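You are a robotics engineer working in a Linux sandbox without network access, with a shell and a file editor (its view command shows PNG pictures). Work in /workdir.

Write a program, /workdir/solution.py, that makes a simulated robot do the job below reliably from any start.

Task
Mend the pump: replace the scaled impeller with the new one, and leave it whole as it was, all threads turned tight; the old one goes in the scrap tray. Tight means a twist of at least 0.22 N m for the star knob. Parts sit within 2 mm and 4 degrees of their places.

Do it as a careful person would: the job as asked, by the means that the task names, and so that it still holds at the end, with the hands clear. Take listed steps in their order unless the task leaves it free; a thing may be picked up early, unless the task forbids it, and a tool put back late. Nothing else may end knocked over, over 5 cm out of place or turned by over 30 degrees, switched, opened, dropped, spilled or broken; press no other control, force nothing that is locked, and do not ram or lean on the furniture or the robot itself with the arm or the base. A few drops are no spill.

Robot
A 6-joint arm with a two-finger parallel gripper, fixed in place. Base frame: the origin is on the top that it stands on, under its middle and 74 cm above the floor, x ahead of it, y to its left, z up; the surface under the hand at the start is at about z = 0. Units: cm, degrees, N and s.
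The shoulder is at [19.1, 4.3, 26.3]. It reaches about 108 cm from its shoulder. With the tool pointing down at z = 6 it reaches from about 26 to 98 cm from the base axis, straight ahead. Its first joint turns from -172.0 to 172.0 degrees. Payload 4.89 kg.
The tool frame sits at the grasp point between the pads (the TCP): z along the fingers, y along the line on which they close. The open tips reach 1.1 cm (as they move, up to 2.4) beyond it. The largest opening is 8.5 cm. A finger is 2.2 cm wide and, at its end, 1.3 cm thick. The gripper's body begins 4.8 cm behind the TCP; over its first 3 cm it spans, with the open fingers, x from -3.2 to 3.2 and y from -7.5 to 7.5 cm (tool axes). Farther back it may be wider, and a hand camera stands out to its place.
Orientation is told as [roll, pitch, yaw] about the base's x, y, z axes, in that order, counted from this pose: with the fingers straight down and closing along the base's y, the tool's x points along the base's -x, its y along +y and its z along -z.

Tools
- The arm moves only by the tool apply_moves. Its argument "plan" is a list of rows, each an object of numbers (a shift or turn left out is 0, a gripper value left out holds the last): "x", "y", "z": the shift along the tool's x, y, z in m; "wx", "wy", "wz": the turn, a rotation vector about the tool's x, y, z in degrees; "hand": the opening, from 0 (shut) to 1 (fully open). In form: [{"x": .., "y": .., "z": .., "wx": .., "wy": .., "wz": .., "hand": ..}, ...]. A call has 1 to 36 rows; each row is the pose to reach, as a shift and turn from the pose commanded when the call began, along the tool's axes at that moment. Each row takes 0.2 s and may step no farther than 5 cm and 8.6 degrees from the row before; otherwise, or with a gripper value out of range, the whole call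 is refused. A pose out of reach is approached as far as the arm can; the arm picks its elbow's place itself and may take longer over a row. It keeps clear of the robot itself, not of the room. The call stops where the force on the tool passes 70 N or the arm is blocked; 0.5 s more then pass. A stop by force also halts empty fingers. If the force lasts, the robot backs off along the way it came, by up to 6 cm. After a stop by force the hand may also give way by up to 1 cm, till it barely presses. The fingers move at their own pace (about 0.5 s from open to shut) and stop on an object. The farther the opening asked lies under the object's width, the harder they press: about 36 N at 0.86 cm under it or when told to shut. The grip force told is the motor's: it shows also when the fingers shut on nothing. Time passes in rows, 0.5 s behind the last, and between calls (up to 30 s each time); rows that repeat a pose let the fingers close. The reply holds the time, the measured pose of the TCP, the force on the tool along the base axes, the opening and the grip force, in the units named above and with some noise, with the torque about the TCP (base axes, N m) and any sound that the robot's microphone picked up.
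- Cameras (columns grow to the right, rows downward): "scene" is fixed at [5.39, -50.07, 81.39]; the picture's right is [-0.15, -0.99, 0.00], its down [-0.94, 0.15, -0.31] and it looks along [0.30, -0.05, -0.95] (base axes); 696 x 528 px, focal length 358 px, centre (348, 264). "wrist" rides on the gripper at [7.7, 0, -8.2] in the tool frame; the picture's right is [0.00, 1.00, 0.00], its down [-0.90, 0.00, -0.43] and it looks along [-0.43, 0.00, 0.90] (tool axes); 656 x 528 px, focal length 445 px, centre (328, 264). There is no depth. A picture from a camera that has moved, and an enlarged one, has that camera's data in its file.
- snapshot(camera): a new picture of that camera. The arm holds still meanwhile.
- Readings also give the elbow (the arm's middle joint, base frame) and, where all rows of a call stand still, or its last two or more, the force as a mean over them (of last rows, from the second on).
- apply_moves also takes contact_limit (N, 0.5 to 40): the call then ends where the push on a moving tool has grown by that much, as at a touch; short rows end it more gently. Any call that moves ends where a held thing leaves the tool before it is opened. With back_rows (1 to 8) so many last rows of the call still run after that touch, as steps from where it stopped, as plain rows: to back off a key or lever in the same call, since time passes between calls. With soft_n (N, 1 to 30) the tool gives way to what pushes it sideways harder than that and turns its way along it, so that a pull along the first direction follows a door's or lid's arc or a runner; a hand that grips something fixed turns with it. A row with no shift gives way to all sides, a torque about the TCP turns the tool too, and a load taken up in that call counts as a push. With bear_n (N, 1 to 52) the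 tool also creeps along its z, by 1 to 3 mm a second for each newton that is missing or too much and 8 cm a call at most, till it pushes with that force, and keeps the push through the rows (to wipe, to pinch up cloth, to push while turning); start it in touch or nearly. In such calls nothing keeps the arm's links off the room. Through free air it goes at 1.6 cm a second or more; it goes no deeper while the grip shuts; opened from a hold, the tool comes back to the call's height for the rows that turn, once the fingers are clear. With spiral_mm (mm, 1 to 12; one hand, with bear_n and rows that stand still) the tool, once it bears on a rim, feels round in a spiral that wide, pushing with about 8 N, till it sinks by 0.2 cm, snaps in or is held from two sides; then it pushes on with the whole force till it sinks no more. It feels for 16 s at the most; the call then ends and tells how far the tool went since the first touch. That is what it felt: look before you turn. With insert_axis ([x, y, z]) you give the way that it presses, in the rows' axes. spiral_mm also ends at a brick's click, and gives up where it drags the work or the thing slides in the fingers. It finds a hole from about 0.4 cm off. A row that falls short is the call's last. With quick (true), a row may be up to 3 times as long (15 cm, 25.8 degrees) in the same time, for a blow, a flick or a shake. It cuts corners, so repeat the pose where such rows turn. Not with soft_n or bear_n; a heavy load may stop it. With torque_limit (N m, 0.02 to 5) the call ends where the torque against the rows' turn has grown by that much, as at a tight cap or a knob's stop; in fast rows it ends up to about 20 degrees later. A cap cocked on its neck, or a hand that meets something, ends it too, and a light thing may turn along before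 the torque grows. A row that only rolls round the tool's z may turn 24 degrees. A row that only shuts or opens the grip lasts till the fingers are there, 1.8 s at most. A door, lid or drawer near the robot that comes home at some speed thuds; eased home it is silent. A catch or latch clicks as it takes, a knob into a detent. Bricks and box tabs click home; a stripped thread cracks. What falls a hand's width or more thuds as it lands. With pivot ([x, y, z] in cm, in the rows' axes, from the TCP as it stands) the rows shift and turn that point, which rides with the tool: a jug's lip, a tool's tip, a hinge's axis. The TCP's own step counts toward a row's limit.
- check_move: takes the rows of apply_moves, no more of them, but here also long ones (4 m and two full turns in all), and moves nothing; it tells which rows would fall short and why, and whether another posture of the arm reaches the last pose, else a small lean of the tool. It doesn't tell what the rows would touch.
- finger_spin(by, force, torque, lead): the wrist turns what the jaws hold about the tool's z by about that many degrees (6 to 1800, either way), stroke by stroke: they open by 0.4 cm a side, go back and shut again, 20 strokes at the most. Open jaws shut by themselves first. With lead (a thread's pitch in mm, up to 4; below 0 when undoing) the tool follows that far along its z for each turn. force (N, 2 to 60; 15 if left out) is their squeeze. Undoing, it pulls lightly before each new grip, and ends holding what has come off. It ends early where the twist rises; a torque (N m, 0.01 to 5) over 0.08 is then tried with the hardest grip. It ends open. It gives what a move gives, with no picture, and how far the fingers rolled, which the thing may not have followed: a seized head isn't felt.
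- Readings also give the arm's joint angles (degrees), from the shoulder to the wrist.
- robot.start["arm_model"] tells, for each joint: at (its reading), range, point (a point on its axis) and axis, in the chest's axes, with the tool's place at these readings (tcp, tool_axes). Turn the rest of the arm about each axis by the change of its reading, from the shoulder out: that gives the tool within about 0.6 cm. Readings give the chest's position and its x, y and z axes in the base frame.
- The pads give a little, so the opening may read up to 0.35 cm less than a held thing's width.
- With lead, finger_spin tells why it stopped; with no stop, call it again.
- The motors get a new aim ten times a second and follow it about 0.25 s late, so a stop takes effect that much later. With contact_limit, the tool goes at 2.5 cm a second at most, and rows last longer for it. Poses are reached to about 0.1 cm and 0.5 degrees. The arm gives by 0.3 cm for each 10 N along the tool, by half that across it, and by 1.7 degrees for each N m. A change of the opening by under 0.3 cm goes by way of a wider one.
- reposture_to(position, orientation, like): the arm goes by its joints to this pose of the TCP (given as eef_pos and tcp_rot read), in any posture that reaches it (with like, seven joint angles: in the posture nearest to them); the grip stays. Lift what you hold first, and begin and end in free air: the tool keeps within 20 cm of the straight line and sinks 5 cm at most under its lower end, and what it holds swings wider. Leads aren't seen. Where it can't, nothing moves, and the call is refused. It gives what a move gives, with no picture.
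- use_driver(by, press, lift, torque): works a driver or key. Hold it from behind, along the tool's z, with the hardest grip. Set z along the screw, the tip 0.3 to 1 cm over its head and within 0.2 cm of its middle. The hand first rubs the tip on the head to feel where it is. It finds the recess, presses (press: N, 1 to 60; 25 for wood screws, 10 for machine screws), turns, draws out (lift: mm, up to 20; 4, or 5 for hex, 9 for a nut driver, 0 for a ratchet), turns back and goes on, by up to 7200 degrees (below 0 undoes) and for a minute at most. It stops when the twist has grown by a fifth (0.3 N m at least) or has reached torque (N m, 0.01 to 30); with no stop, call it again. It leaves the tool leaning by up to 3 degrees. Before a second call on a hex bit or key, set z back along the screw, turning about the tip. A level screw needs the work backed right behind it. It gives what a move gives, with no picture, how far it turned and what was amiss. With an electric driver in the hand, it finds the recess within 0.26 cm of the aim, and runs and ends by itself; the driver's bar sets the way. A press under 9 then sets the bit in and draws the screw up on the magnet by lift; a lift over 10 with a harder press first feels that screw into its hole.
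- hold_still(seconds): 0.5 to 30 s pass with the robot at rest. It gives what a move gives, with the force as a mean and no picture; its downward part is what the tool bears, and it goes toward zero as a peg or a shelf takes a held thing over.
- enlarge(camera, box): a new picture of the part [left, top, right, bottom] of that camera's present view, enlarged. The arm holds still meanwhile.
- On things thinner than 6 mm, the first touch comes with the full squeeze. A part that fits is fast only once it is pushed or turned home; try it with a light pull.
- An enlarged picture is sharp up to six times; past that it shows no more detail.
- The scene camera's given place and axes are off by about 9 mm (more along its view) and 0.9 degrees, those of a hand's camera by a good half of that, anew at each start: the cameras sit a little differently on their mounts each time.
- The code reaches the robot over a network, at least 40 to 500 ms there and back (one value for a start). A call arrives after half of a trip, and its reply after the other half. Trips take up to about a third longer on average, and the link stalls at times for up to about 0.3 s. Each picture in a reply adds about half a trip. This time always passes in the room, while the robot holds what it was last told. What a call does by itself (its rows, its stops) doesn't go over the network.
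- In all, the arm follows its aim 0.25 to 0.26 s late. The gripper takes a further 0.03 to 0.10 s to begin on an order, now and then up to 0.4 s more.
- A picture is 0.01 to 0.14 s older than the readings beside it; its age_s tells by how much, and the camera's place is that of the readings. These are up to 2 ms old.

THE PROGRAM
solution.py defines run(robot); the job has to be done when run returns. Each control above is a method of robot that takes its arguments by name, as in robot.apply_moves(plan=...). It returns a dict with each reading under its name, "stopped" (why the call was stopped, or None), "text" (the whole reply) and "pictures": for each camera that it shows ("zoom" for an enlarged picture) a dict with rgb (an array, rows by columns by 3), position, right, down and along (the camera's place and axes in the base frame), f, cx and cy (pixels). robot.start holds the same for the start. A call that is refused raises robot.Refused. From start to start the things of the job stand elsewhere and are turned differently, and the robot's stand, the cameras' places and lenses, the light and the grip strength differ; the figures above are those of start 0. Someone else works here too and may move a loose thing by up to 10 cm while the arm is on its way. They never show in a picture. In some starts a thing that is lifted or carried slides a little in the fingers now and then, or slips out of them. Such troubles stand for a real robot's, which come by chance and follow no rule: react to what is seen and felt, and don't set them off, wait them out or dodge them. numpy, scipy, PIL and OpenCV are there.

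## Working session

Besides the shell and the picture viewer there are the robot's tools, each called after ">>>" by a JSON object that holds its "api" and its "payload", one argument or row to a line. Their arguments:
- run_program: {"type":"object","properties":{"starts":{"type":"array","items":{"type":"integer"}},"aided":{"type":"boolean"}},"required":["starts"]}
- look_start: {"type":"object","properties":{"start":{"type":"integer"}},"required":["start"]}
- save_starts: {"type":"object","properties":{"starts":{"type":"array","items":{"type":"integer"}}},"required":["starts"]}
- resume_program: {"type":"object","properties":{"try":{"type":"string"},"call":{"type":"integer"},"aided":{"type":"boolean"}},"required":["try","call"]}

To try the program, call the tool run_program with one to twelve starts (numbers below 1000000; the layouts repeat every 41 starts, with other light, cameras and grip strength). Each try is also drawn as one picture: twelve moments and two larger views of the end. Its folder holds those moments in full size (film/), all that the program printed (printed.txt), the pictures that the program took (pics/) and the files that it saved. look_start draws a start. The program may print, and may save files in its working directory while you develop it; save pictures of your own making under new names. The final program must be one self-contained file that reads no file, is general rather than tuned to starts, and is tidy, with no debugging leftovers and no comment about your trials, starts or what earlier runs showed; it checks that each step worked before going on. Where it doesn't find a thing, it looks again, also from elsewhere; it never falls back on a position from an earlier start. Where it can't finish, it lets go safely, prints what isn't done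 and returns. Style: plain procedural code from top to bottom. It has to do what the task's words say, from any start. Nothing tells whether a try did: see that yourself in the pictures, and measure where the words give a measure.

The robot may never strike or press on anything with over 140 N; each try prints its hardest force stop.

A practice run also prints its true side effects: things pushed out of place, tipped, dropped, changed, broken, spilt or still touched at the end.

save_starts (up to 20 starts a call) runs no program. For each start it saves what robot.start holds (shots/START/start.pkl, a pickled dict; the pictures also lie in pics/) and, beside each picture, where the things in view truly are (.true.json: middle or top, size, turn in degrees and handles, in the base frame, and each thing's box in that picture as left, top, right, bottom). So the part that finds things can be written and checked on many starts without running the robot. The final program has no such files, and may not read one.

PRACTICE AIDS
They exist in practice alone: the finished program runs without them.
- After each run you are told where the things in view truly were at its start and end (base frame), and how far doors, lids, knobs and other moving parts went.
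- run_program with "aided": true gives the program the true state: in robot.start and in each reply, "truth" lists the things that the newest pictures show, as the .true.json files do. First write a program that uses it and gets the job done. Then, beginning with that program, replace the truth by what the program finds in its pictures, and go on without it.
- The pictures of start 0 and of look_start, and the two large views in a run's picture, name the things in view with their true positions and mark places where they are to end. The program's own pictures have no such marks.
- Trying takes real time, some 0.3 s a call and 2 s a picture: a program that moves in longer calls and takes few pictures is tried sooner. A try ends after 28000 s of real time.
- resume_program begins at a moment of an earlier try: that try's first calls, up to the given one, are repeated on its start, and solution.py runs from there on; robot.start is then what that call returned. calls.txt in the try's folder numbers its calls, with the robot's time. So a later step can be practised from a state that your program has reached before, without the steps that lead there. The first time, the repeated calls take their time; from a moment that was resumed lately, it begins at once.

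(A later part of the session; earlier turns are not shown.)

View /workdir/dev/a.png

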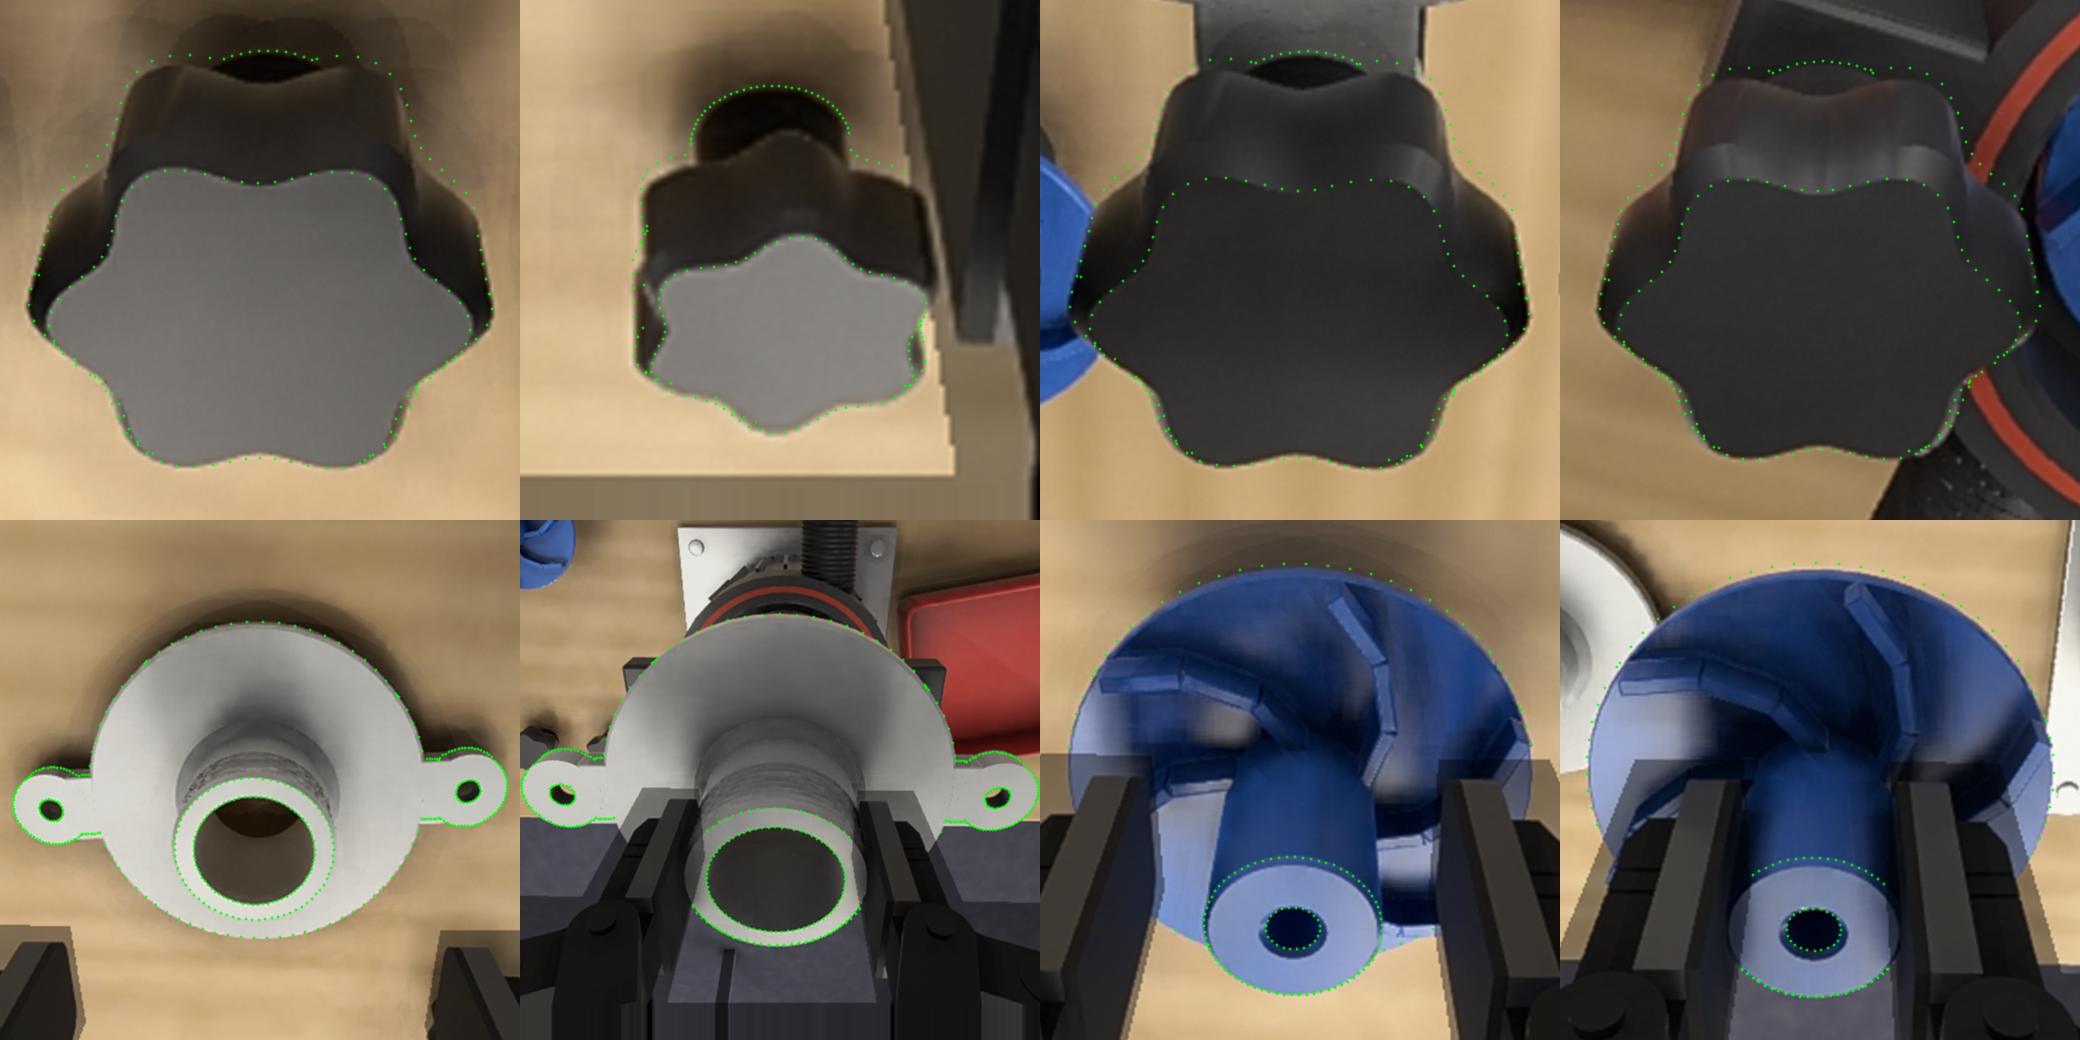

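```bash
cd /workdir; ls; ls dev src runs; cat src/a_head.py
```

```text
dev
pics
runs
shots
solution.py
src
start0
dev:
a.png
b.png
base.py
cal12.npy
geo.py
lib.py
m0.png
m12.png
m18.png
m24.png
m30.png
m36.png
m6.png
mont.py
showlog.py
stats.py
t1.py
t2.py
t3.py
util.py
vis0.py

runs:
003_start1
004_start12
005_start12
006_start12
007_start12
008_start12
009_start13
009_start18
009_start27
009_start29
009_start31
009_start33
009_start38
009_start7

src:
a_head.py
b_vision.py
"""Mend the spa pump: take it apart, swap the impeller, and build it up again.

Lengths are in cm and angles in degrees. A pose is a pair (position, rotation matrix).
"""
import cv2
import numpy as np
from scipy.optimize import least_squares
from scipy.spatial.transform import Rotation

# Shapes of the parts, each about its own z axis with z = 0 at its foot.
# A solid is (x, low z, low radius, high z, high radius, depth of six lobes).
# A line is a rim that shows on a top face: (x, z, radius, depth of six lobes).
KNOB = dict(
    name="star knob", colour="dark", height=2.7, radius=1.9, repeat=60, width=3.5, hold=2.8,
    solids=[(0, 0, 1.0, 1.3, 1.0, 0), (0, 1.3, 1.74, 2.45, 1.74, 0.09), (0, 2.45, 1.74, 2.7, 1.55, 0.09)],
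    lines=[(0, 2.7, 1.55, 0.09)])
COVER = dict(
    name="cover", colour="grey", height=5.0, radius=7.8, repeat=180, width=4.45, hold=4.6,
    solids=[(0, 0, 4.0, 0.7, 4.0, 0), (0, 0.7, 5.3, 1.3, 5.3, 0), (0, 1.3, 2.25, 4.85, 2.25, 0),
            (5.5, 0.7, 0.9, 1.4, 0.9, 0), (6.6, 0.7, 1.2, 1.4, 1.2, 0),
            (-5.5, 0.7, 0.9, 1.4, 0.9, 0), (-6.6, 0.7, 1.2, 1.4, 1.2, 0)],
    lines=[(0, 5.0, 1.6, 0), (0, 5.0, 2.1, 0), (6.6, 1.4, 0.38, 0), (-6.6, 1.4, 0.38, 0)])
IMPELLER = dict(
    name="new impeller", colour="blue", height=7.0, radius=3.5, repeat=0, width=2.2, hold=7.3,
    solids=[(0, 0, 1.5, 3.7, 1.5, 0), (0, 3.7, 3.5, 4.0, 3.5, 0), (0, 4.0, 1.1, 7.0, 1.1, 0)],
    lines=[(0, 7.0, 1.08, 0), (0, 7.0, 0.33, 0)])
SCALED = dict(IMPELLER, name="scaled impeller", colour="tan")
KNOB_PAIR = dict(height=2.7, radius=8.5,
                 solids=[(6.6, 1.3, 1.7, 2.7, 1.7, 0), (-6.6, 1.3, 1.7, 2.7, 1.7, 0)])

# The pump: heights of each part's foot when it is in place, and the studs.
IMPELLER_SEAT, COVER_SEAT, KNOB_SEAT = 5.9, 10.6, 12.0
STUD_X, STUD_TOP, PUMP_TOP = 6.6, 13.0, 15.6

UP = np.array([0.0, 0.0, 1.0])
TOOL_DOWN = np.diag([-1.0, 1.0, -1.0])
CAMERA_AT = np.array([7.7, 0.0, -8.3])
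CAMERA_ALONG = np.array([-0.4305, 0.0, 0.9026])


# ---------------------------------------------------------------- geometry

def turn(vector):
    return Rotation.from_rotvec(vector, degrees=True).as_matrix()


def turn_of(rotation):
    return Rotation.from_matrix(rotation).as_rotvec(degrees=True)


def yawed(angle):
    return turn([0, 0, angle])


def yaw_of(rotation):
    """How far a frame's y axis is turned about the vertical."""
    return np.degrees(np.arctan2(-rotation[0, 1], rotation[1, 1]))


def tilt_of(rotation):
    return np.degrees(np.arccos(np.clip(rotation[2, 2], -1, 1)))


def wrap(angle, period=360):
    return (angle + period / 2) % period - period / 2


def at_height(point, z):
    return np.array([point[0], point[1], z], float)


def apart(a, b):
    """Level distance between points."""
    return np.linalg.norm(np.asarray(a)[..., :2] - np.asarray(b)[..., :2], axis=-1)


def place(pose, points):
    return np.asarray(points, float) @ pose[1].T + pose[0]


def compose(first, second):
    return place(first, second[0]), first[1] @ second[1]


def inverse(pose):
    return -pose[0] @ pose[1], pose[1].T


def rim(x, z, radius, lobes, count=72):
    angle = np.arange(count) * 2 * np.pi / count
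    radius = radius * (1 + lobes * np.cos(6 * angle))
    return np.c_[x + radius * np.sin(angle), radius * np.cos(angle), np.full(count, z)]


def rims_of(shape):
    """The low and high rim of each solid, as an array of solids x 2 x points x 3."""
    return np.array([[rim(x, z0, r0, lobes), rim(x, z1, r1, lobes)]
                     for x, z0, r0, z1, r1, lobes in shape["solids"]])


def box_corners(xs, ys, zs):
    return np.array([[x, y, z] for x in xs for y in ys for z in zs], float)


def tip_reach(opening):
    """How far the finger tips reach beyond the TCP at this opening."""
    return np.sqrt(5.7 ** 2 - (opening / 2 - 0.63) ** 2) - 3.3
```

```bash
cd /workdir; cat src/b_vision.py; cat dev/lib.py dev/util.py
```

```text
# ---------------------------------------------------------------- pictures

def ramp(values, low, high):
    return np.clip((values - low) / (high - low), 0, 1).astype(np.float32)


def colour_maps(rgb):
    """How much each pixel looks like each material. The wooden top serves as the colour reference."""
    logs = np.log(cv2.GaussianBlur(rgb.astype(np.float32), (0, 0), 0.8) + 6)
    warm, yellow, light = logs[..., 0] - logs[..., 1], logs[..., 1] - logs[..., 2], logs[..., 1]
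    wood = (warm > 0.04) & (warm < 0.34) & (yellow > 0.22) & (yellow < 0.48) & (light > 4.3)
    if wood.mean() > 0.02:
        warm = warm - np.median(warm[wood]) + 0.17
        yellow = yellow - np.median(yellow[wood]) + 0.30
    light = light - (np.median(light[wood]) if wood.mean() > 0.02 else 5.0)
    neutral = ramp(warm + yellow, 0.36, 0.22) * ramp(warm + yellow, -0.3, -0.15)
    woody = ramp(abs(warm - 0.18), 0.14, 0.09) * ramp(yellow, 0.15, 0.22)
    return dict(wood=woody * ramp(light, -1.0, -0.7),
                tan=ramp(warm, 0.4, 0.3) * ramp(yellow, 0.12, 0.22) * ramp(light, -2.0, -1.5),
                grey=neutral * ramp(light, -0.65, -0.3),
                dark=np.maximum(neutral * ramp(light, -0.03, -0.28), ramp(light, -1.1, -1.5) * ramp(warm, 0.5, 0.3)
                                * ramp(warm + yellow, -0.5, -0.3)),
                blue=ramp(warm + yellow, -0.25, -0.45) * ramp(warm, -0.03, -0.1),
                red=ramp(warm, 0.42, 0.6))


def camera_of(picture, mount):
    """The camera's place and axes, with a correction (shift, turn) in its own frame."""
    u, _, v = np.linalg.svd(np.array([picture["right"], picture["down"], picture["along"]], float))
    axes = u @ v
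    return dict(origin=np.asarray(picture["position"], float) + mount[:3] @ axes, axes=turn(mount[3:]) @ axes,
                f=picture["f"], centre=np.array([picture["cx"], picture["cy"]]) - 0.5)


def view_of(picture, mount, opening=None):
    """A picture made ready for measuring; with an opening, the fingers are masked out of it."""
    rgb = np.asarray(picture["rgb"])
    view = dict(camera_of(picture, mount), **colour_maps(rgb), picture=picture,
                smooth=cv2.GaussianBlur(rgb.astype(np.float32), (0, 0), 0.6))
    clear = np.zeros(rgb.shape[:2], np.float32)
    clear[3:-3, 3:-3] = 1
    if opening is not None:
        given = camera_of(picture, np.zeros(6))
        mounted = np.array([[0, 1, 0], np.cross(CAMERA_ALONG, [0, 1, 0]), CAMERA_ALONG])
        rotation = given["axes"].T @ mounted
        view["tool"] = (given["origin"] - rotation @ CAMERA_AT, rotation)
        tip, inner = tip_reach(opening), opening / 2
        for side in (-1, 1):
            finger = box_corners((-1.15, 1.15), side * np.array([inner - 0.08, inner + 1.4]), (tip + 0.1, tip - 5.0))
            link = box_corners((-1.5, 1.5), side * np.array([inner + 0.2, inner + 3.9]), (tip - 4.1, -4.5))
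            for corners in (finger, link):
                hull = cv2.convexHull(project(view, place(view["tool"], corners)).round().astype(np.int32))
                cv2.fillConvexPoly(clear, hull, 0)
    view["clear"] = clear
    return view


def project(camera, points):
    local = (points - camera["origin"]) @ camera["axes"].T
    return camera["centre"] + camera["f"] * local[..., :2] / np.maximum(local[..., 2:], 0.5)


def sample(image, pixels):
    """Values of an image at (column, row) positions; 0 outside of it."""
    flat = np.asarray(pixels, np.float32).reshape(len(pixels), -1, 2)
    values = cv2.remap(image, flat[..., 0], flat[..., 1], cv2.INTER_LINEAR, borderMode=cv2.BORDER_CONSTANT)
    return values.reshape(pixels.shape[:-1] + image.shape[2:])


def silhouette(flat_rims, size):
    """The area that solids cover, given their rims in pixels."""
    mask = np.zeros(size, np.uint8)
    for low, high in np.round(np.clip(flat_rims, -4000, 4000) * 16).astype(np.int32):
        for cap in (low, high):
            cv2.fillPoly(mask, [cap], 1, shift=4)
        for quad in np.stack([low, np.roll(low, 3, 0), np.roll(high, 3, 0), high], 1)[::3]:
            cv2.fillConvexPoly(mask, quad, 1, shift=4)
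    return mask.astype(np.float32)


# ---------------------------------------------------------------- coarse search on a level grid

def level_grid(centre, radius, cell):
    steps = np.arange(-round(radius / cell), round(radius / cell) + 1) * cell
    x, y = np.meshgrid(centre[0] + steps, centre[1] + steps)
    return np.dstack([x, y, np.zeros_like(x)])


def plan_of(view, colour, grid, z):
    """A colour map laid flat on the level z, and where the picture shows that level at all."""
    pixels = project(view, grid + z * UP)
    seen = sample(view["clear"], pixels)
    return sample(view[colour], pixels) * seen, seen


def match(view, plan, z, shape, pose, cell):
    """For each cell of a plan: how well the shape, shifted there, fills that colour and stands out."""
    points = place(pose, rims_of(shape))
    rays = points - view["origin"]
    flat = (view["origin"] + rays * (z - view["origin"][2]) / rays[..., 2:] - pose[0])[..., :2] / cell
    band = max(1, round(0.8 / cell))
    half = int(min(np.abs(flat).max(), 20 / cell)) + band + 2
    inside = silhouette(flat + half, (2 * half + 1, 2 * half + 1))
    around = cv2.dilate(inside, cv2.getStructuringElement(cv2.MORPH_ELLIPSE, (2 * band + 1,) * 2)) - inside
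    means = []
    for kernel in (inside, around):
        colour, seen = (cv2.filter2D(layer, -1, kernel / max(kernel.sum(), 1), borderType=cv2.BORDER_CONSTANT)
                        for layer in plan)
        means.append(colour / np.maximum(seen, 0.7))
    return means[0] - 0.7 * means[1]


def peaks(score, grid, count, spacing):
    """Row and column of the highest scores that lie well apart."""
    score, found = score.copy(), []
    for _ in range(count):
        best = np.unravel_index(score.argmax(), score.shape)
        found.append(best)
        score[apart(grid, grid[best]) < spacing] = -9
    return found


def search_pump(view, centre, radius, cell, count=1):
    """Likely places of the whole pump, as (score, pose): a grey cover between two dark knobs, on wood."""
    grid = level_grid(centre, radius + 14, cell)
    grey, dark = plan_of(view, "grey", grid, 12.5), plan_of(view, "dark", grid, 14.2)
    wood, seen = (cv2.blur(layer, (round(24 / cell),) * 2) for layer in plan_of(view, "wood", grid, 6.0))
    yaws = np.arange(0, 180, 6)
    scores = []
    for yaw in yaws:
        cover = match(view, grey, 12.5, COVER, (at_height(centre, COVER_SEAT), yawed(yaw)), cell)
        knobs = [match(view, dark, 14.2, dict(solids=[solid]), (at_height(centre, KNOB_SEAT), yawed(yaw)), cell)
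                 for solid in KNOB_PAIR["solids"]]
        scores.append(np.minimum.reduce([cover + 0.1] + knobs) + (cover + sum(knobs)) / 3)
    score = np.max(scores, 0) * ramp(wood / np.maximum(seen, 0.3), 0.1, 0.35) * (apart(grid, centre) <= radius)
    return [(score[best], (grid[best], yawed(yaws[np.array(scores)[:, best[0], best[1]].argmax()])))
            for best in peaks(score, grid, count, 10)]


# ---------------------------------------------------------------- fine fit on edges

def outline(view, shape, pose):
    """Points of the shape (in its own frame) that show as edges, with their normals in the picture."""
    rims = rims_of(shape)
    flat = project(view, place(pose, rims))
    mask = silhouette(flat, view["clear"].shape)
    eye = place(inverse(pose), view["origin"])
    points, tangents = [], []
    for low, high in rims:
        along = np.roll(low, -1, 0) - np.roll(low, 1, 0)
        facing = (np.cross(high - low, along) * (eye - low)).sum(1) > 0
        for ring, cap_facing in ((low, eye[2] < low[0, 2]), (high, eye[2] > high[0, 2])):
            points.append(ring[facing != cap_facing])
            tangents.append(along[facing != cap_facing])
        for i in np.flatnonzero(facing != np.roll(facing, 1)):
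            shares = np.linspace(0, 1, int((high[0, 2] - low[0, 2]) / 0.2) + 2)[1:-1, None]
            points.append(low[i] + shares * (high[i] - low[i]))
            tangents.append(np.tile(high[i] - low[i], (len(shares), 1)))
    contour = sum(map(len, points))
    for x, z, radius, lobes in shape["lines"]:
        if eye[2] - z > 0.3 * np.linalg.norm(eye - [x, 0, z]):
            ring = rim(x, z, radius, lobes, 72 if radius > 1 else 24)
            points.append(ring)
            tangents.append(np.roll(ring, -1, 0) - np.roll(ring, 1, 0))
    points, tangents = np.vstack(points), np.vstack(tangents)
    pixels = project(view, place(pose, points))
    along = project(view, place(pose, points + 0.01 * tangents)) - pixels
    normals = np.c_[-along[:, 1], along[:, 0]] / np.maximum(np.linalg.norm(along, axis=1, keepdims=True), 1e-9)
    covered = np.minimum(sample(mask, pixels + 2 * normals), sample(mask, pixels - 2 * normals)) > 0.5
    keep = (~covered | (np.arange(len(points)) >= contour)) & (sample(view["clear"], pixels) > 0.9)
    return points[keep], normals[keep]


def edges_near(view, pixels, normals, reach):
    """The best edge within reach pixels along each normal, and whether there is one."""
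    steps = np.arange(-reach - 1.0, reach + 1.1, 0.5)
    across = pixels[:, None] + steps[:, None] * normals[:, None]
    along = np.c_[normals[:, 1], -normals[:, 0]][:, None]
    profile = sum(sample(view["smooth"], across + k * along) for k in (-1, 0, 1)) / 3
    slope = np.linalg.norm(profile[:, 2:] - profile[:, :-2], axis=2) / np.sqrt(profile[:, 1:-1].mean(2) + 20)
    before, here, after = slope[:, :-2], slope[:, 1:-1], slope[:, 2:]
    strength = (here >= before) * (here > after) * here * (sample(view["clear"], across[:, 2:-2]) > 0.9)
    best = (np.sqrt(strength) * np.exp(-0.5 * (steps[2:-2] / reach) ** 2)).argmax(1)
    a, b, c, found = (values[np.arange(len(pixels)), best] for values in (before, here, after, strength))
    offset = steps[2:-2][best] + 0.25 * (a - c) / np.minimum(a - 2 * b + c, -1e-6)
    return pixels + offset[:, None] * normals, found > 0.35


def nudged(pose, shape, change):
    """A pose after a shift and a turn about the shape's upper middle."""
    pivot = place(pose, [0, 0, 0.7 * shape["height"]])
    rotation = turn(change[3:])
    return pivot + change[:3] + rotation @ (pose[0] - pivot), rotation @ pose[1]


def fit(view, shape, pose, freedom, reaches=(10, 7, 5, 3, 2, 2)):
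    """Refine a pose on the picture's edges. freedom: how far it may be off (3 cm, 3 degrees; base axes).

    Gives the pose and the share of the outline that lies on edges."""
    change, stiffness, quality = np.zeros(6), 1 / np.asarray(freedom, float), 0.0
    for reach in reaches:
        points, normals = outline(view, shape, nudged(pose, shape, change))
        if len(points) < 25:
            return pose, 0.0

        def pixels(values):
            return project(view, place(nudged(pose, shape, values), points))

        targets, found = edges_near(view, pixels(change), normals, reach)
        for scale in (reach / 2, reach / 3, reach / 4):
            here = pixels(change)
            misses = ((targets - here) * normals).sum(1)
            slopes = np.array([((pixels(change + step) - here) * normals).sum(1) for step in 0.01 * np.eye(6)]).T / 0.01
            weighted = slopes.T * found / (1 + (misses / scale) ** 2) / (2 + reach)
            change += np.linalg.solve(weighted @ slopes + np.diag(stiffness ** 2), weighted @ misses - stiffness ** 2 * change)
        quality = np.mean(found & (abs(((targets - pixels(change)) * normals).sum(1)) < 1.0))
    return nudged(pose, shape, change), quality
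import sys; sys.path.insert(0,'/workdir/dev')
from util import *
for _f in sorted(glob.glob('/workdir/src/*.py')): exec(compile(open(_f).read(),_f,'exec'))
def draw(view,items,crop=None,scale=1):
    im=view['picture']['rgb'].copy(); im=(im*(0.6+0.4*view['clear'][...,None])).astype(np.uint8)
    im=cv2.resize(im,None,fx=scale,fy=scale,interpolation=cv2.INTER_CUBIC); us=[]
    for shape,pose in items:
        P,n=outline(view,shape,pose); u=(project(view,place(pose,P))+0.5)*scale-0.5; us.append(u)
        for q in u: cv2.circle(im,tuple(np.round(q).astype(int)),1 if scale>1 else 0,(0,255,0),-1)
    if crop:
        u=np.vstack(us); c=(u.min(0)+u.max(0))/2 if len(u) else np.array([300,300]); im=cv2.getRectSubPix(im,(crop,crop),(float(round(c[0])),float(round(c[1]))))
    return im
import numpy as np, cv2, json, glob, pickle, re, os
def load(path):
    path=path.replace('.png','')
    p=json.load(open(path+'.json'))
    for k in ('position','right','down','along'): p[k]=np.array(p[k],float)
    p['rgb']=cv2.imread(path+'.png')[:,:,::-1].copy(); return p
def start_truth(s):
    return json.load(open(f'/workdir/shots/{s%41}/pics/000_scene.true.json'))['things']
def grid(ims,cols,out,W=None):
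    if W: ims=[cv2.resize(i,(W,int(W*ims[0].shape[0]/ims[0].shape[1])),interpolation=cv2.INTER_AREA if W<i.shape[1] else cv2.INTER_CUBIC) for i in ims]
    ims=[i if i.ndim==3 else np.dstack([i]*3) for i in ims]
    while len(ims)%cols: ims.append(ims[0]*0)
    cv2.imwrite(out,np.vstack([np.hstack(ims[i:i+cols]) for i in range(0,len(ims),cols)])[:,:,::-1])
```

```bash
cd /workdir; cat dev/base.py; cat dev/t1.py; cat dev/t3.py; cat dev/geo.py
```

```text
import numpy as np, cv2, json, pickle
from scipy.spatial.transform import Rotation as Rot
R0 = np.diag([-1.0, 1.0, -1.0])
def rot_of(rpy): return Rot.from_euler('xyz', rpy, degrees=True).as_matrix() @ R0
def down(yaw): return rot_of([0,0,yaw])
class S: pass
def log(*a):
    print(*a,file=S.f,flush=True)
def init(robot):
    S.f=open('log.txt','w'); S.robot=robot; sync(robot.start); S.truth=robot.start.get('truth')
def sync(r):
    S.r=r; S.p=np.array(r['eef_pos'],float); S.R=rot_of(r['tcp_rot'])
KNOWN=('clock','eef_pos','tcp_rot','force','torque','grip_width','gripper_force','joint angles','elbow','chest position','chest axes','joints allow')
def brief(r):
    extra=[l for l in r['text'].split('\n') if not l.startswith(KNOWN)]
    return ' '.join(f"{k[:6]}={r[k]}" for k in ('clock','eef_pos','tcp_rot','force','torque','grip_width','gripper_force','stopped') if k in r and r[k] is not None)+' '+' | '.join(extra)
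def call(name,**kw):
    r=getattr(S.robot,name)(**kw); sync(r); log(name[:6],{k:v for k,v in kw.items() if k!='plan'} or '',brief(r)); return r
def move(p=None,R=None,hand=None,step=4.5,turn=8.0,hold=0,**kw):
    p=S.p if p is None else np.array(p,float); R=S.R if R is None else R
    while True:
        d=S.R.T@(p-S.p); w=Rot.from_matrix(S.R.T@R).as_rotvec(degrees=True)
        n=max(1,int(np.ceil(np.linalg.norm(d)/step)),int(np.ceil(np.linalg.norm(w)/turn)))
        m=min(n,36-hold); rows=[]
        for i in range(1,m+1):
            f=i/n
            row=dict(x=d[0]*f/100,y=d[1]*f/100,z=d[2]*f/100,wx=w[0]*f,wy=w[1]*f,wz=w[2]*f)
            row={k:float(v) for k,v in row.items()}
            if hand is not None: row['hand']=hand
            rows.append(row)
        rows+= [rows[-1]]*hold
        r=call('apply_moves',plan=rows,**kw)
        if r['stopped'] or m==n: return r
def exact(p,R=None,**kw):
    R=S.R if R is None else R
    r=move(p,R,**kw)
    for i in range(2):
        if np.linalg.norm(S.p-p)<0.03: break
        r=move(p,R)
    return r
def grip(w): return call('apply_moves',plan=[{'hand':w/8.5}])
def snap(cam='wrist'):
    r=S.robot.snapshot(camera=cam); S.truth=r.get('truth'); return r['pictures'][cam]
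def truth(name):
    t=S.truth
    return [x for x in t if x['name']==name]
def showtruth():
    for x in S.truth: log('   T',x['name'],x.get('centre'),x['yaw'],x.get('tilt'),x.get('foot_top_z'))
def proj(pic,P):
    d=np.asarray(P,float)-pic['position']
    z=d@pic['along']
    return np.stack([pic['cx']+pic['f']*(d@pic['right'])/z, pic['cy']+pic['f']*(d@pic['down'])/z],-1)
def zoom(P,rad,cam='scene'):
    pic=S.robot.start['pictures']['scene'] if cam=='scene' else snap()
    u=proj(pic,P); h=rad*pic['f']/((np.array(P)-pic['position'])@pic['along'])
    H,W=pic['rgb'].shape[:2]
    r=S.robot.enlarge(camera=cam,box=[int(max(0,u[0]-h*1.25)),int(max(0,u[1]-h)),int(min(W,u[0]+h*1.25)),int(min(H,u[1]+h))]); return r['pictures']['zoom']
CAM=np.array([7.7,0,-8.2]); ALONG=np.array([-0.43,0,0.9027])
def look(target,yaw,dist,pitch=0):
    R=down(yaw)@Rot.from_euler('y',pitch,degrees=True).as_matrix()
    return move(np.array(target)-R@(CAM+ALONG*dist),R)
from lib import *
import time
bad=[]
for s in range(40):
    p=load(f'/workdir/shots/{s}/pics/000_scene'); v=view_of(p,np.zeros(6)); T=[t for t in start_truth(s) if t['name']=='pump cover'][0]
    t0=time.time(); r=search_pump(v,np.array([30,0,0]),95,0.7,3); t1=time.time()-t0
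    r2=[search_pump(v,q[1][0],5,0.4)[0] for q in r]
    print(s,' | '.join(f"{a[0]:.2f}->{b[0]:.2f} d={apart(b[1][0],T['centre']):.1f} y={wrap(yaw_of(b[1][1])-T['yaw'],180):.0f}" for a,b in zip(r,r2)),f'{t1:.1f}s')
from lib import *
cal=np.load('cal12.npy'); ims=[]
FREE=[1,1,0.02,0.1,0.1,20]
for f,w,sh,p,yaw,sc in (('008_start12/pics/210_wrist',5.55,KNOB,[62.5,33.9,0],117,3),('007_start12/pics/158_wrist',4.07,KNOB,[62.5,33.9,0],117,5),('004_start12/pics/010_wrist',5.2,KNOB,[56.6,25.5,12],180,3),('008_start12/pics/256_wrist',5.57,KNOB,[43.4,25.5,12],-11,3),
   ('006_start12/pics/102_wrist',7,COVER,[77.1,24.9,0],-177,1.4),('006_start12/pics/091_wrist',4.44,COVER,[50,25.55,19],-180,1.01),
   ('007_start12/pics/162_wrist',4.07,IMPELLER,[65.5,18.3,0],0,2),('007_start12/pics/166_wrist',2.2,IMPELLER,[65.6,18.2,16.5],0,2)):
    v=view_of(load('/workdir/runs/'+f),cal,w); pose,q=fit(v,sh,(np.array(p,float),yawed(yaw)),FREE)
    print(f,np.round(pose[0],2),round(yaw_of(pose[1]),1),round(q,2),end=' | ')
    pose2,q=fit(v,sh,pose,[1,1,1,10,10,20],(3,2,2)); print(np.round(pose2[0],2),np.round(pose2[1][:2,2]*57.3,1),round(q,2))
    ims.append(draw(v,[(sh,pose)],520,sc))
grid(ims,4,'a.png')
# joint fit of rim circles + camera mount on hand-picked close views
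import sys; sys.path.insert(0,'/workdir/dev')
from util import *; from vis0 import *
def edges(p,cam,P,Tn,L):
    u=project(cam,P); t=project(cam,P+0.01*Tn)-u; t/=np.linalg.norm(t,axis=1,keepdims=True); n=np.c_[-t[:,1],t[:,0]]
    s=np.arange(-L-2,L+2.01,0.5)
    im=p.setdefault('fl',cv2.GaussianBlur(p['rgb'].astype(np.float32),(0,0),0.6))
    pr=sum(sample(im,u[:,None]+s[None,:,None]*n[:,None]+k*t[:,None]) for k in (-1,0,1))/3
    g=np.linalg.norm(pr[:,2:]-pr[:,:-2],axis=2); s=s[1:-1]
    pk=(g[:,1:-1]>=g[:,2:])&(g[:,1:-1]>g[:,:-2])
    i=(pk*g[:,1:-1]*np.exp(-0.5*(s[1:-1]/L*1.5)**2)).argmax(1)+1; k=np.arange(len(u))
    a,b,c=g[k,i-1],g[k,i],g[k,i+1]; off=s[i]+0.25*np.clip((a-c)/np.minimum(a-2*b+c,-1e-6),-1,1)
    H,W=im.shape[:2]; ok=(b>5)&(u[:,0]>5)&(u[:,1]>5)&(u[:,0]<W-5)&(u[:,1]<H-5)
    return u+off[:,None]*n,n,ok
c=np.array([50.0,25.5,0])
G=dict(bore_r=1.62,neck_r=2.2,disc_r=5.3,disc_z=11.6,ear_r=1.2,hole_r=0.38,oi_r=4.55,oo_r=4.8,o_z=11.2,hub_r=1.05,hubhole=0.33,idisc_z=9.4,ear_x=6.6,ktop=1.55,kw=0.1)
keys=list(G)
def rims(kind,g):
    if kind=='cover': return [(0,15.6,g['bore_r'],0),(0,15.6,g['neck_r'],0),(0,g['disc_z'],g['disc_r'],0)]+[(s*g['ear_x'],12.0,g[k],0) for s in(-1,1) for k in ('ear_r',)]
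    if kind=='neck': return [(0,15.6,g['bore_r'],0),(0,15.6,g['neck_r'],0),(0,g['disc_z'],g['disc_r'],0)]
    if kind=='ring': return [(0,g['o_z'],g['oi_r'],0),(0,g['o_z'],g['oo_r'],0)]
    if kind=='imp': return rims('ring',g)+[(0,12.9,g['hub_r'],0),(0,12.9,g['hubhole'],0),(0,g['idisc_z'],3.5,0)]
views=[('004_start12/pics/006_wrist','neck'),('004_start12/pics/010_wrist','neck'),('006_start12/pics/079_wrist','cover'),('006_start12/pics/084_wrist','cover'),('006_start12/pics/107_zoom','imp'),('006_start12/pics/110_zoom','imp'),('006_start12/pics/113_zoom','imp'),('007_start12/pics/147_zoom','ring'),('007_start12/pics/150_zoom','ring'),('007_start12/pics/156_wrist','ring'),('008_start12/pics/218_wrist','imp'),('008_start12/pics/256_wrist','imp'),('008_start12/pics/184_wrist','imp'),('008_start12/pics/225_wrist','ring')]
pics=[load('runs/'+v) for v,_ in views]
x=np.r_[np.zeros(6),0,0,[G[k] for k in keys]]
def pts(kind,x):
    g=dict(zip(keys,x[8:])); R=[rim(*r,72) for r in rims(kind,g)]
    return np.vstack(R)+c+[x[6],x[7],0],np.vstack([np.roll(r,-1,0)-np.roll(r,1,0) for r in R])
x0=x.copy()
for it,L in enumerate((16,12,9,7,5,4,3,2,2)):
    obs=[]
    for p,(_,kind) in zip(pics,views):
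        P,Tn=pts(kind,x); obs.append(edges(p,camera(p,x[:6]),P,Tn/np.linalg.norm(Tn,axis=1,keepdims=True),L))
    def res(x):
        return np.concatenate([(((project(camera(p,x[:6]),pts(kind,x)[0])-m)*n).sum(1))[ok]*(445/p['f'])**.5 for p,(_,kind),(m,n,ok) in zip(pics,views,obs)]+[(x-x0)*np.r_[[0.1]*6,[10]*2,[100 if it<3 else 0.5]*len(keys)]])
    r=least_squares(res,x,loss='cauchy',f_scale=L/5); x=r.x
    print(L,np.round(x[:8],3),np.median(abs(r.fun)))
print(dict(zip(keys,np.round(x[8:],3).tolist()))); np.save('dev/cal12.npy',x[:6])
ims=[]
for p,(_,kind) in zip(pics,views):
    im=p['rgb'].copy()
    for u in project(camera(p,x[:6]),pts(kind,x)[0]): cv2.circle(im,tuple(np.round(u).astype(int)),1,(0,255,0),-1)
    ims.append(cv2.resize(im,(656,528)))
grid([ims[i] for i in (1,3,5)],3,'dev/a.png')
```

View /workdir/start0/pics/000_scene.png

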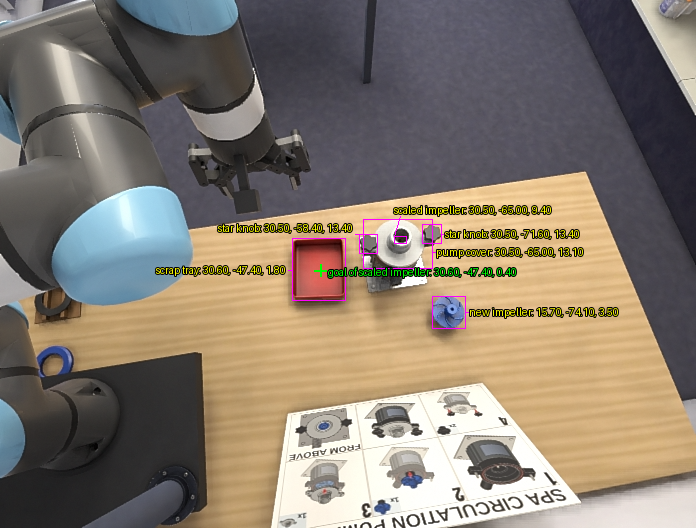

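```bash
cd /workdir/dev; python t3.py; ls ../runs/009_start33/pics | head -50; cat ../solution.py | tail -60; cat ../shots/0/pics/000_scene.true.json
```

```text
008_start12/pics/210_wrist [62.45 33.9  -0.  ] 117.2 0.64 | [ 6.242e+01  3.397e+01 -5.000e-02] [ 0.3 -0.8] 0.7
007_start12/pics/158_wrist [62.43 34.01 -0.  ] 116.8 0.82 | [62.39 34.36 -0.23] [ 0.1 -1.1] 0.87
004_start12/pics/010_wrist [56.61 25.5  12.  ] 179.9 0.58 | [56.71 25.51 11.93] [-1.  -0.2] 0.66
008_start12/pics/256_wrist [43.37 25.47 12.  ] -10.2 0.54 | [43.4  25.37 11.9 ] [-0.2  0.5] 0.67
006_start12/pics/102_wrist [7.705e+01 2.496e+01 1.000e-02] -176.8 0.89 | [7.705e+01 2.496e+01 2.000e-02] [-0.  -0.1] 0.88
006_start12/pics/091_wrist [49.94 25.56 19.03] 179.9 0.79 | [49.94 25.55 19.04] [-0.  -0.1] 0.82
007_start12/pics/162_wrist [65.46 18.31 -0.  ] -6.2 0.76 | [ 6.549e+01  1.847e+01 -3.000e-02] [-0.3 -1.2] 0.92
007_start12/pics/166_wrist [65.54 18.16 16.5 ] -14.2 0.78 | [65.54 18.4  16.41] [ 0.1 -1.4] 0.92
000_scene.json
000_scene.png
000_wrist.json
000_wrist.png
003_wrist.json
003_wrist.png
004_scene.json
004_scene.png
006_wrist.json
006_wrist.png
009_wrist.json
009_wrist.png
011_wrist.json
011_wrist.png
013_wrist.json
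013_wrist.png
016_wrist.json
016_wrist.png
018_wrist.json
018_wrist.png
        n=max(1,int(np.ceil(np.linalg.norm(d)/step)),int(np.ceil(np.linalg.norm(w)/turn)))
        m=min(n,36-hold); rows=[]
        for i in range(1,m+1):
            f=i/n
            row=dict(x=d[0]*f/100,y=d[1]*f/100,z=d[2]*f/100,wx=w[0]*f,wy=w[1]*f,wz=w[2]*f)
            row={k:float(v) for k,v in row.items()}
            if hand is not None: row['hand']=hand
            rows.append(row)
        rows+= [rows[-1]]*hold
        r=call('apply_moves',plan=rows,**kw)
        if r['stopped'] or m==n: return r
def exact(p,R=None,**kw):
    R=S.R if R is None else R
    r=move(p,R,**kw)
    for i in range(2):
        if np.linalg.norm(S.p-p)<0.03: break
        r=move(p,R)
    return r
def grip(w): return call('apply_moves',plan=[{'hand':w/8.5}])
def snap(cam='wrist'):
    r=S.robot.snapshot(camera=cam); S.truth=r.get('truth'); return r['pictures'][cam]
def truth(name):
    t=S.truth
    return [x for x in t if x['name']==name]
def showtruth():
    for x in S.truth: log('   T',x['name'],x.get('centre'),x['yaw'],x.get('tilt'),x.get('foot_top_z'))
def proj(pic,P):
    d=np.asarray(P,float)-pic['position']
    z=d@pic['along']
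    return np.stack([pic['cx']+pic['f']*(d@pic['right'])/z, pic['cy']+pic['f']*(d@pic['down'])/z],-1)
def zoom(P,rad,cam='scene'):
    pic=S.robot.start['pictures']['scene'] if cam=='scene' else snap()
    u=proj(pic,P); h=rad*pic['f']/((np.array(P)-pic['position'])@pic['along'])
    H,W=pic['rgb'].shape[:2]
    r=S.robot.enlarge(camera=cam,box=[int(max(0,u[0]-h*1.25)),int(max(0,u[1]-h)),int(min(W,u[0]+h*1.25)),int(min(H,u[1]+h))]); return r['pictures']['zoom']
CAM=np.array([7.7,0,-8.2]); ALONG=np.array([-0.43,0,0.9027])
def look(target,yaw,dist,pitch=0):
    R=down(yaw)@Rot.from_euler('y',pitch,degrees=True).as_matrix()
    return move(np.array(target)-R@(CAM+ALONG*dist),R)
def heading(p):
    return np.degrees(np.arctan2(p[1],p[0]-6)-np.arcsin(13.3/np.hypot(p[0]-6,p[1])))
def run(robot):
    init(robot)
    c=np.array(truth('pump cover')[0]['centre'],float); c[:2]+=np.random.default_rng().normal(size=2)
    q=S.r['joint angles']
    if abs((q[0]-heading(S.p)+180)%360-180)>30:
        log('flipped',q)
        move([S.p[0],S.p[1],max(S.p[2],42)])
        h=heading(c)
        try: call('reposture_to',position=[c[0],c[1],45],orientation=[0,0,0],like=[h,15,0,80,95,90,h]); log(S.r['joint angles'])
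        except robot.Refused as e: log('refused',e)
    h=heading(c)
    move([S.p[0],S.p[1],max(S.p[2],38)])
    move([c[0],c[1],42],down(h)); snap(); log(S.r['joint angles'],h); snap('scene')
    for dy in (-90,90):
        move([c[0],c[1],42],down(h+dy)); snap()
    c=np.array(truth('pump cover')[0]['centre'],float)
    for dy,dist,pitch in ((135,20,0),(45,19,25),(-45,26,0),(-135,18,0)):
        look(c,h+dy,dist,pitch); snap(); log(S.r['joint angles'])
    move([c[0],c[1],30],down(h))
{"time_s": 0.0, "things": [{"name": "new impeller", "centre": [15.7, -74.1, 3.5], "size": [7.0, 7.0, 7.0], "yaw": 5.0, "tilt": 0, "foot_top_z": [0.0, 7.0], "box": [432, 296, 465, 328]}, {"name": "pump cover", "centre": [30.5, -65.0, 13.1], "size": [15.6, 10.6, 5.0], "yaw": 90.0, "tilt": 0, "foot_top_z": [10.6, 15.6], "box": [363, 219, 432, 268]}, {"name": "star knob", "centre": [30.5, -71.6, 13.4], "size": [3.5, 3.8, 2.7], "yaw": 90.0, "tilt": 0, "foot_top_z": [12.0, 14.7], "box": [422, 224, 441, 243]}, {"name": "star knob", "centre": [30.5, -58.4, 13.4], "size": [3.5, 3.8, 2.7], "yaw": 90.0, "tilt": 0, "foot_top_z": [12.0, 14.7], "box": [359, 234, 377, 253]}, {"name": "scaled impeller", "centre": [30.5, -65.0, 9.4], "size": [7.0, 7.0, 7.0], "yaw": 90.0, "tilt": 0, "foot_top_z": [5.9, 12.9], "box": [394, 236, 406, 243]}, {"name": "pump scrap", "top": [30.6, -47.4, 0.4], "size": [13.4, 11.4], "yaw": 173.0}, {"name": "scrap tray", "centre": [30.6, -47.4, 1.8], "size": [14.0, 12.0, 3.5], "yaw": 173.0, "tilt": 0, "foot_top_z": [0.0, 3.5], "box": [292, 238, 345, 300]}]}
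```

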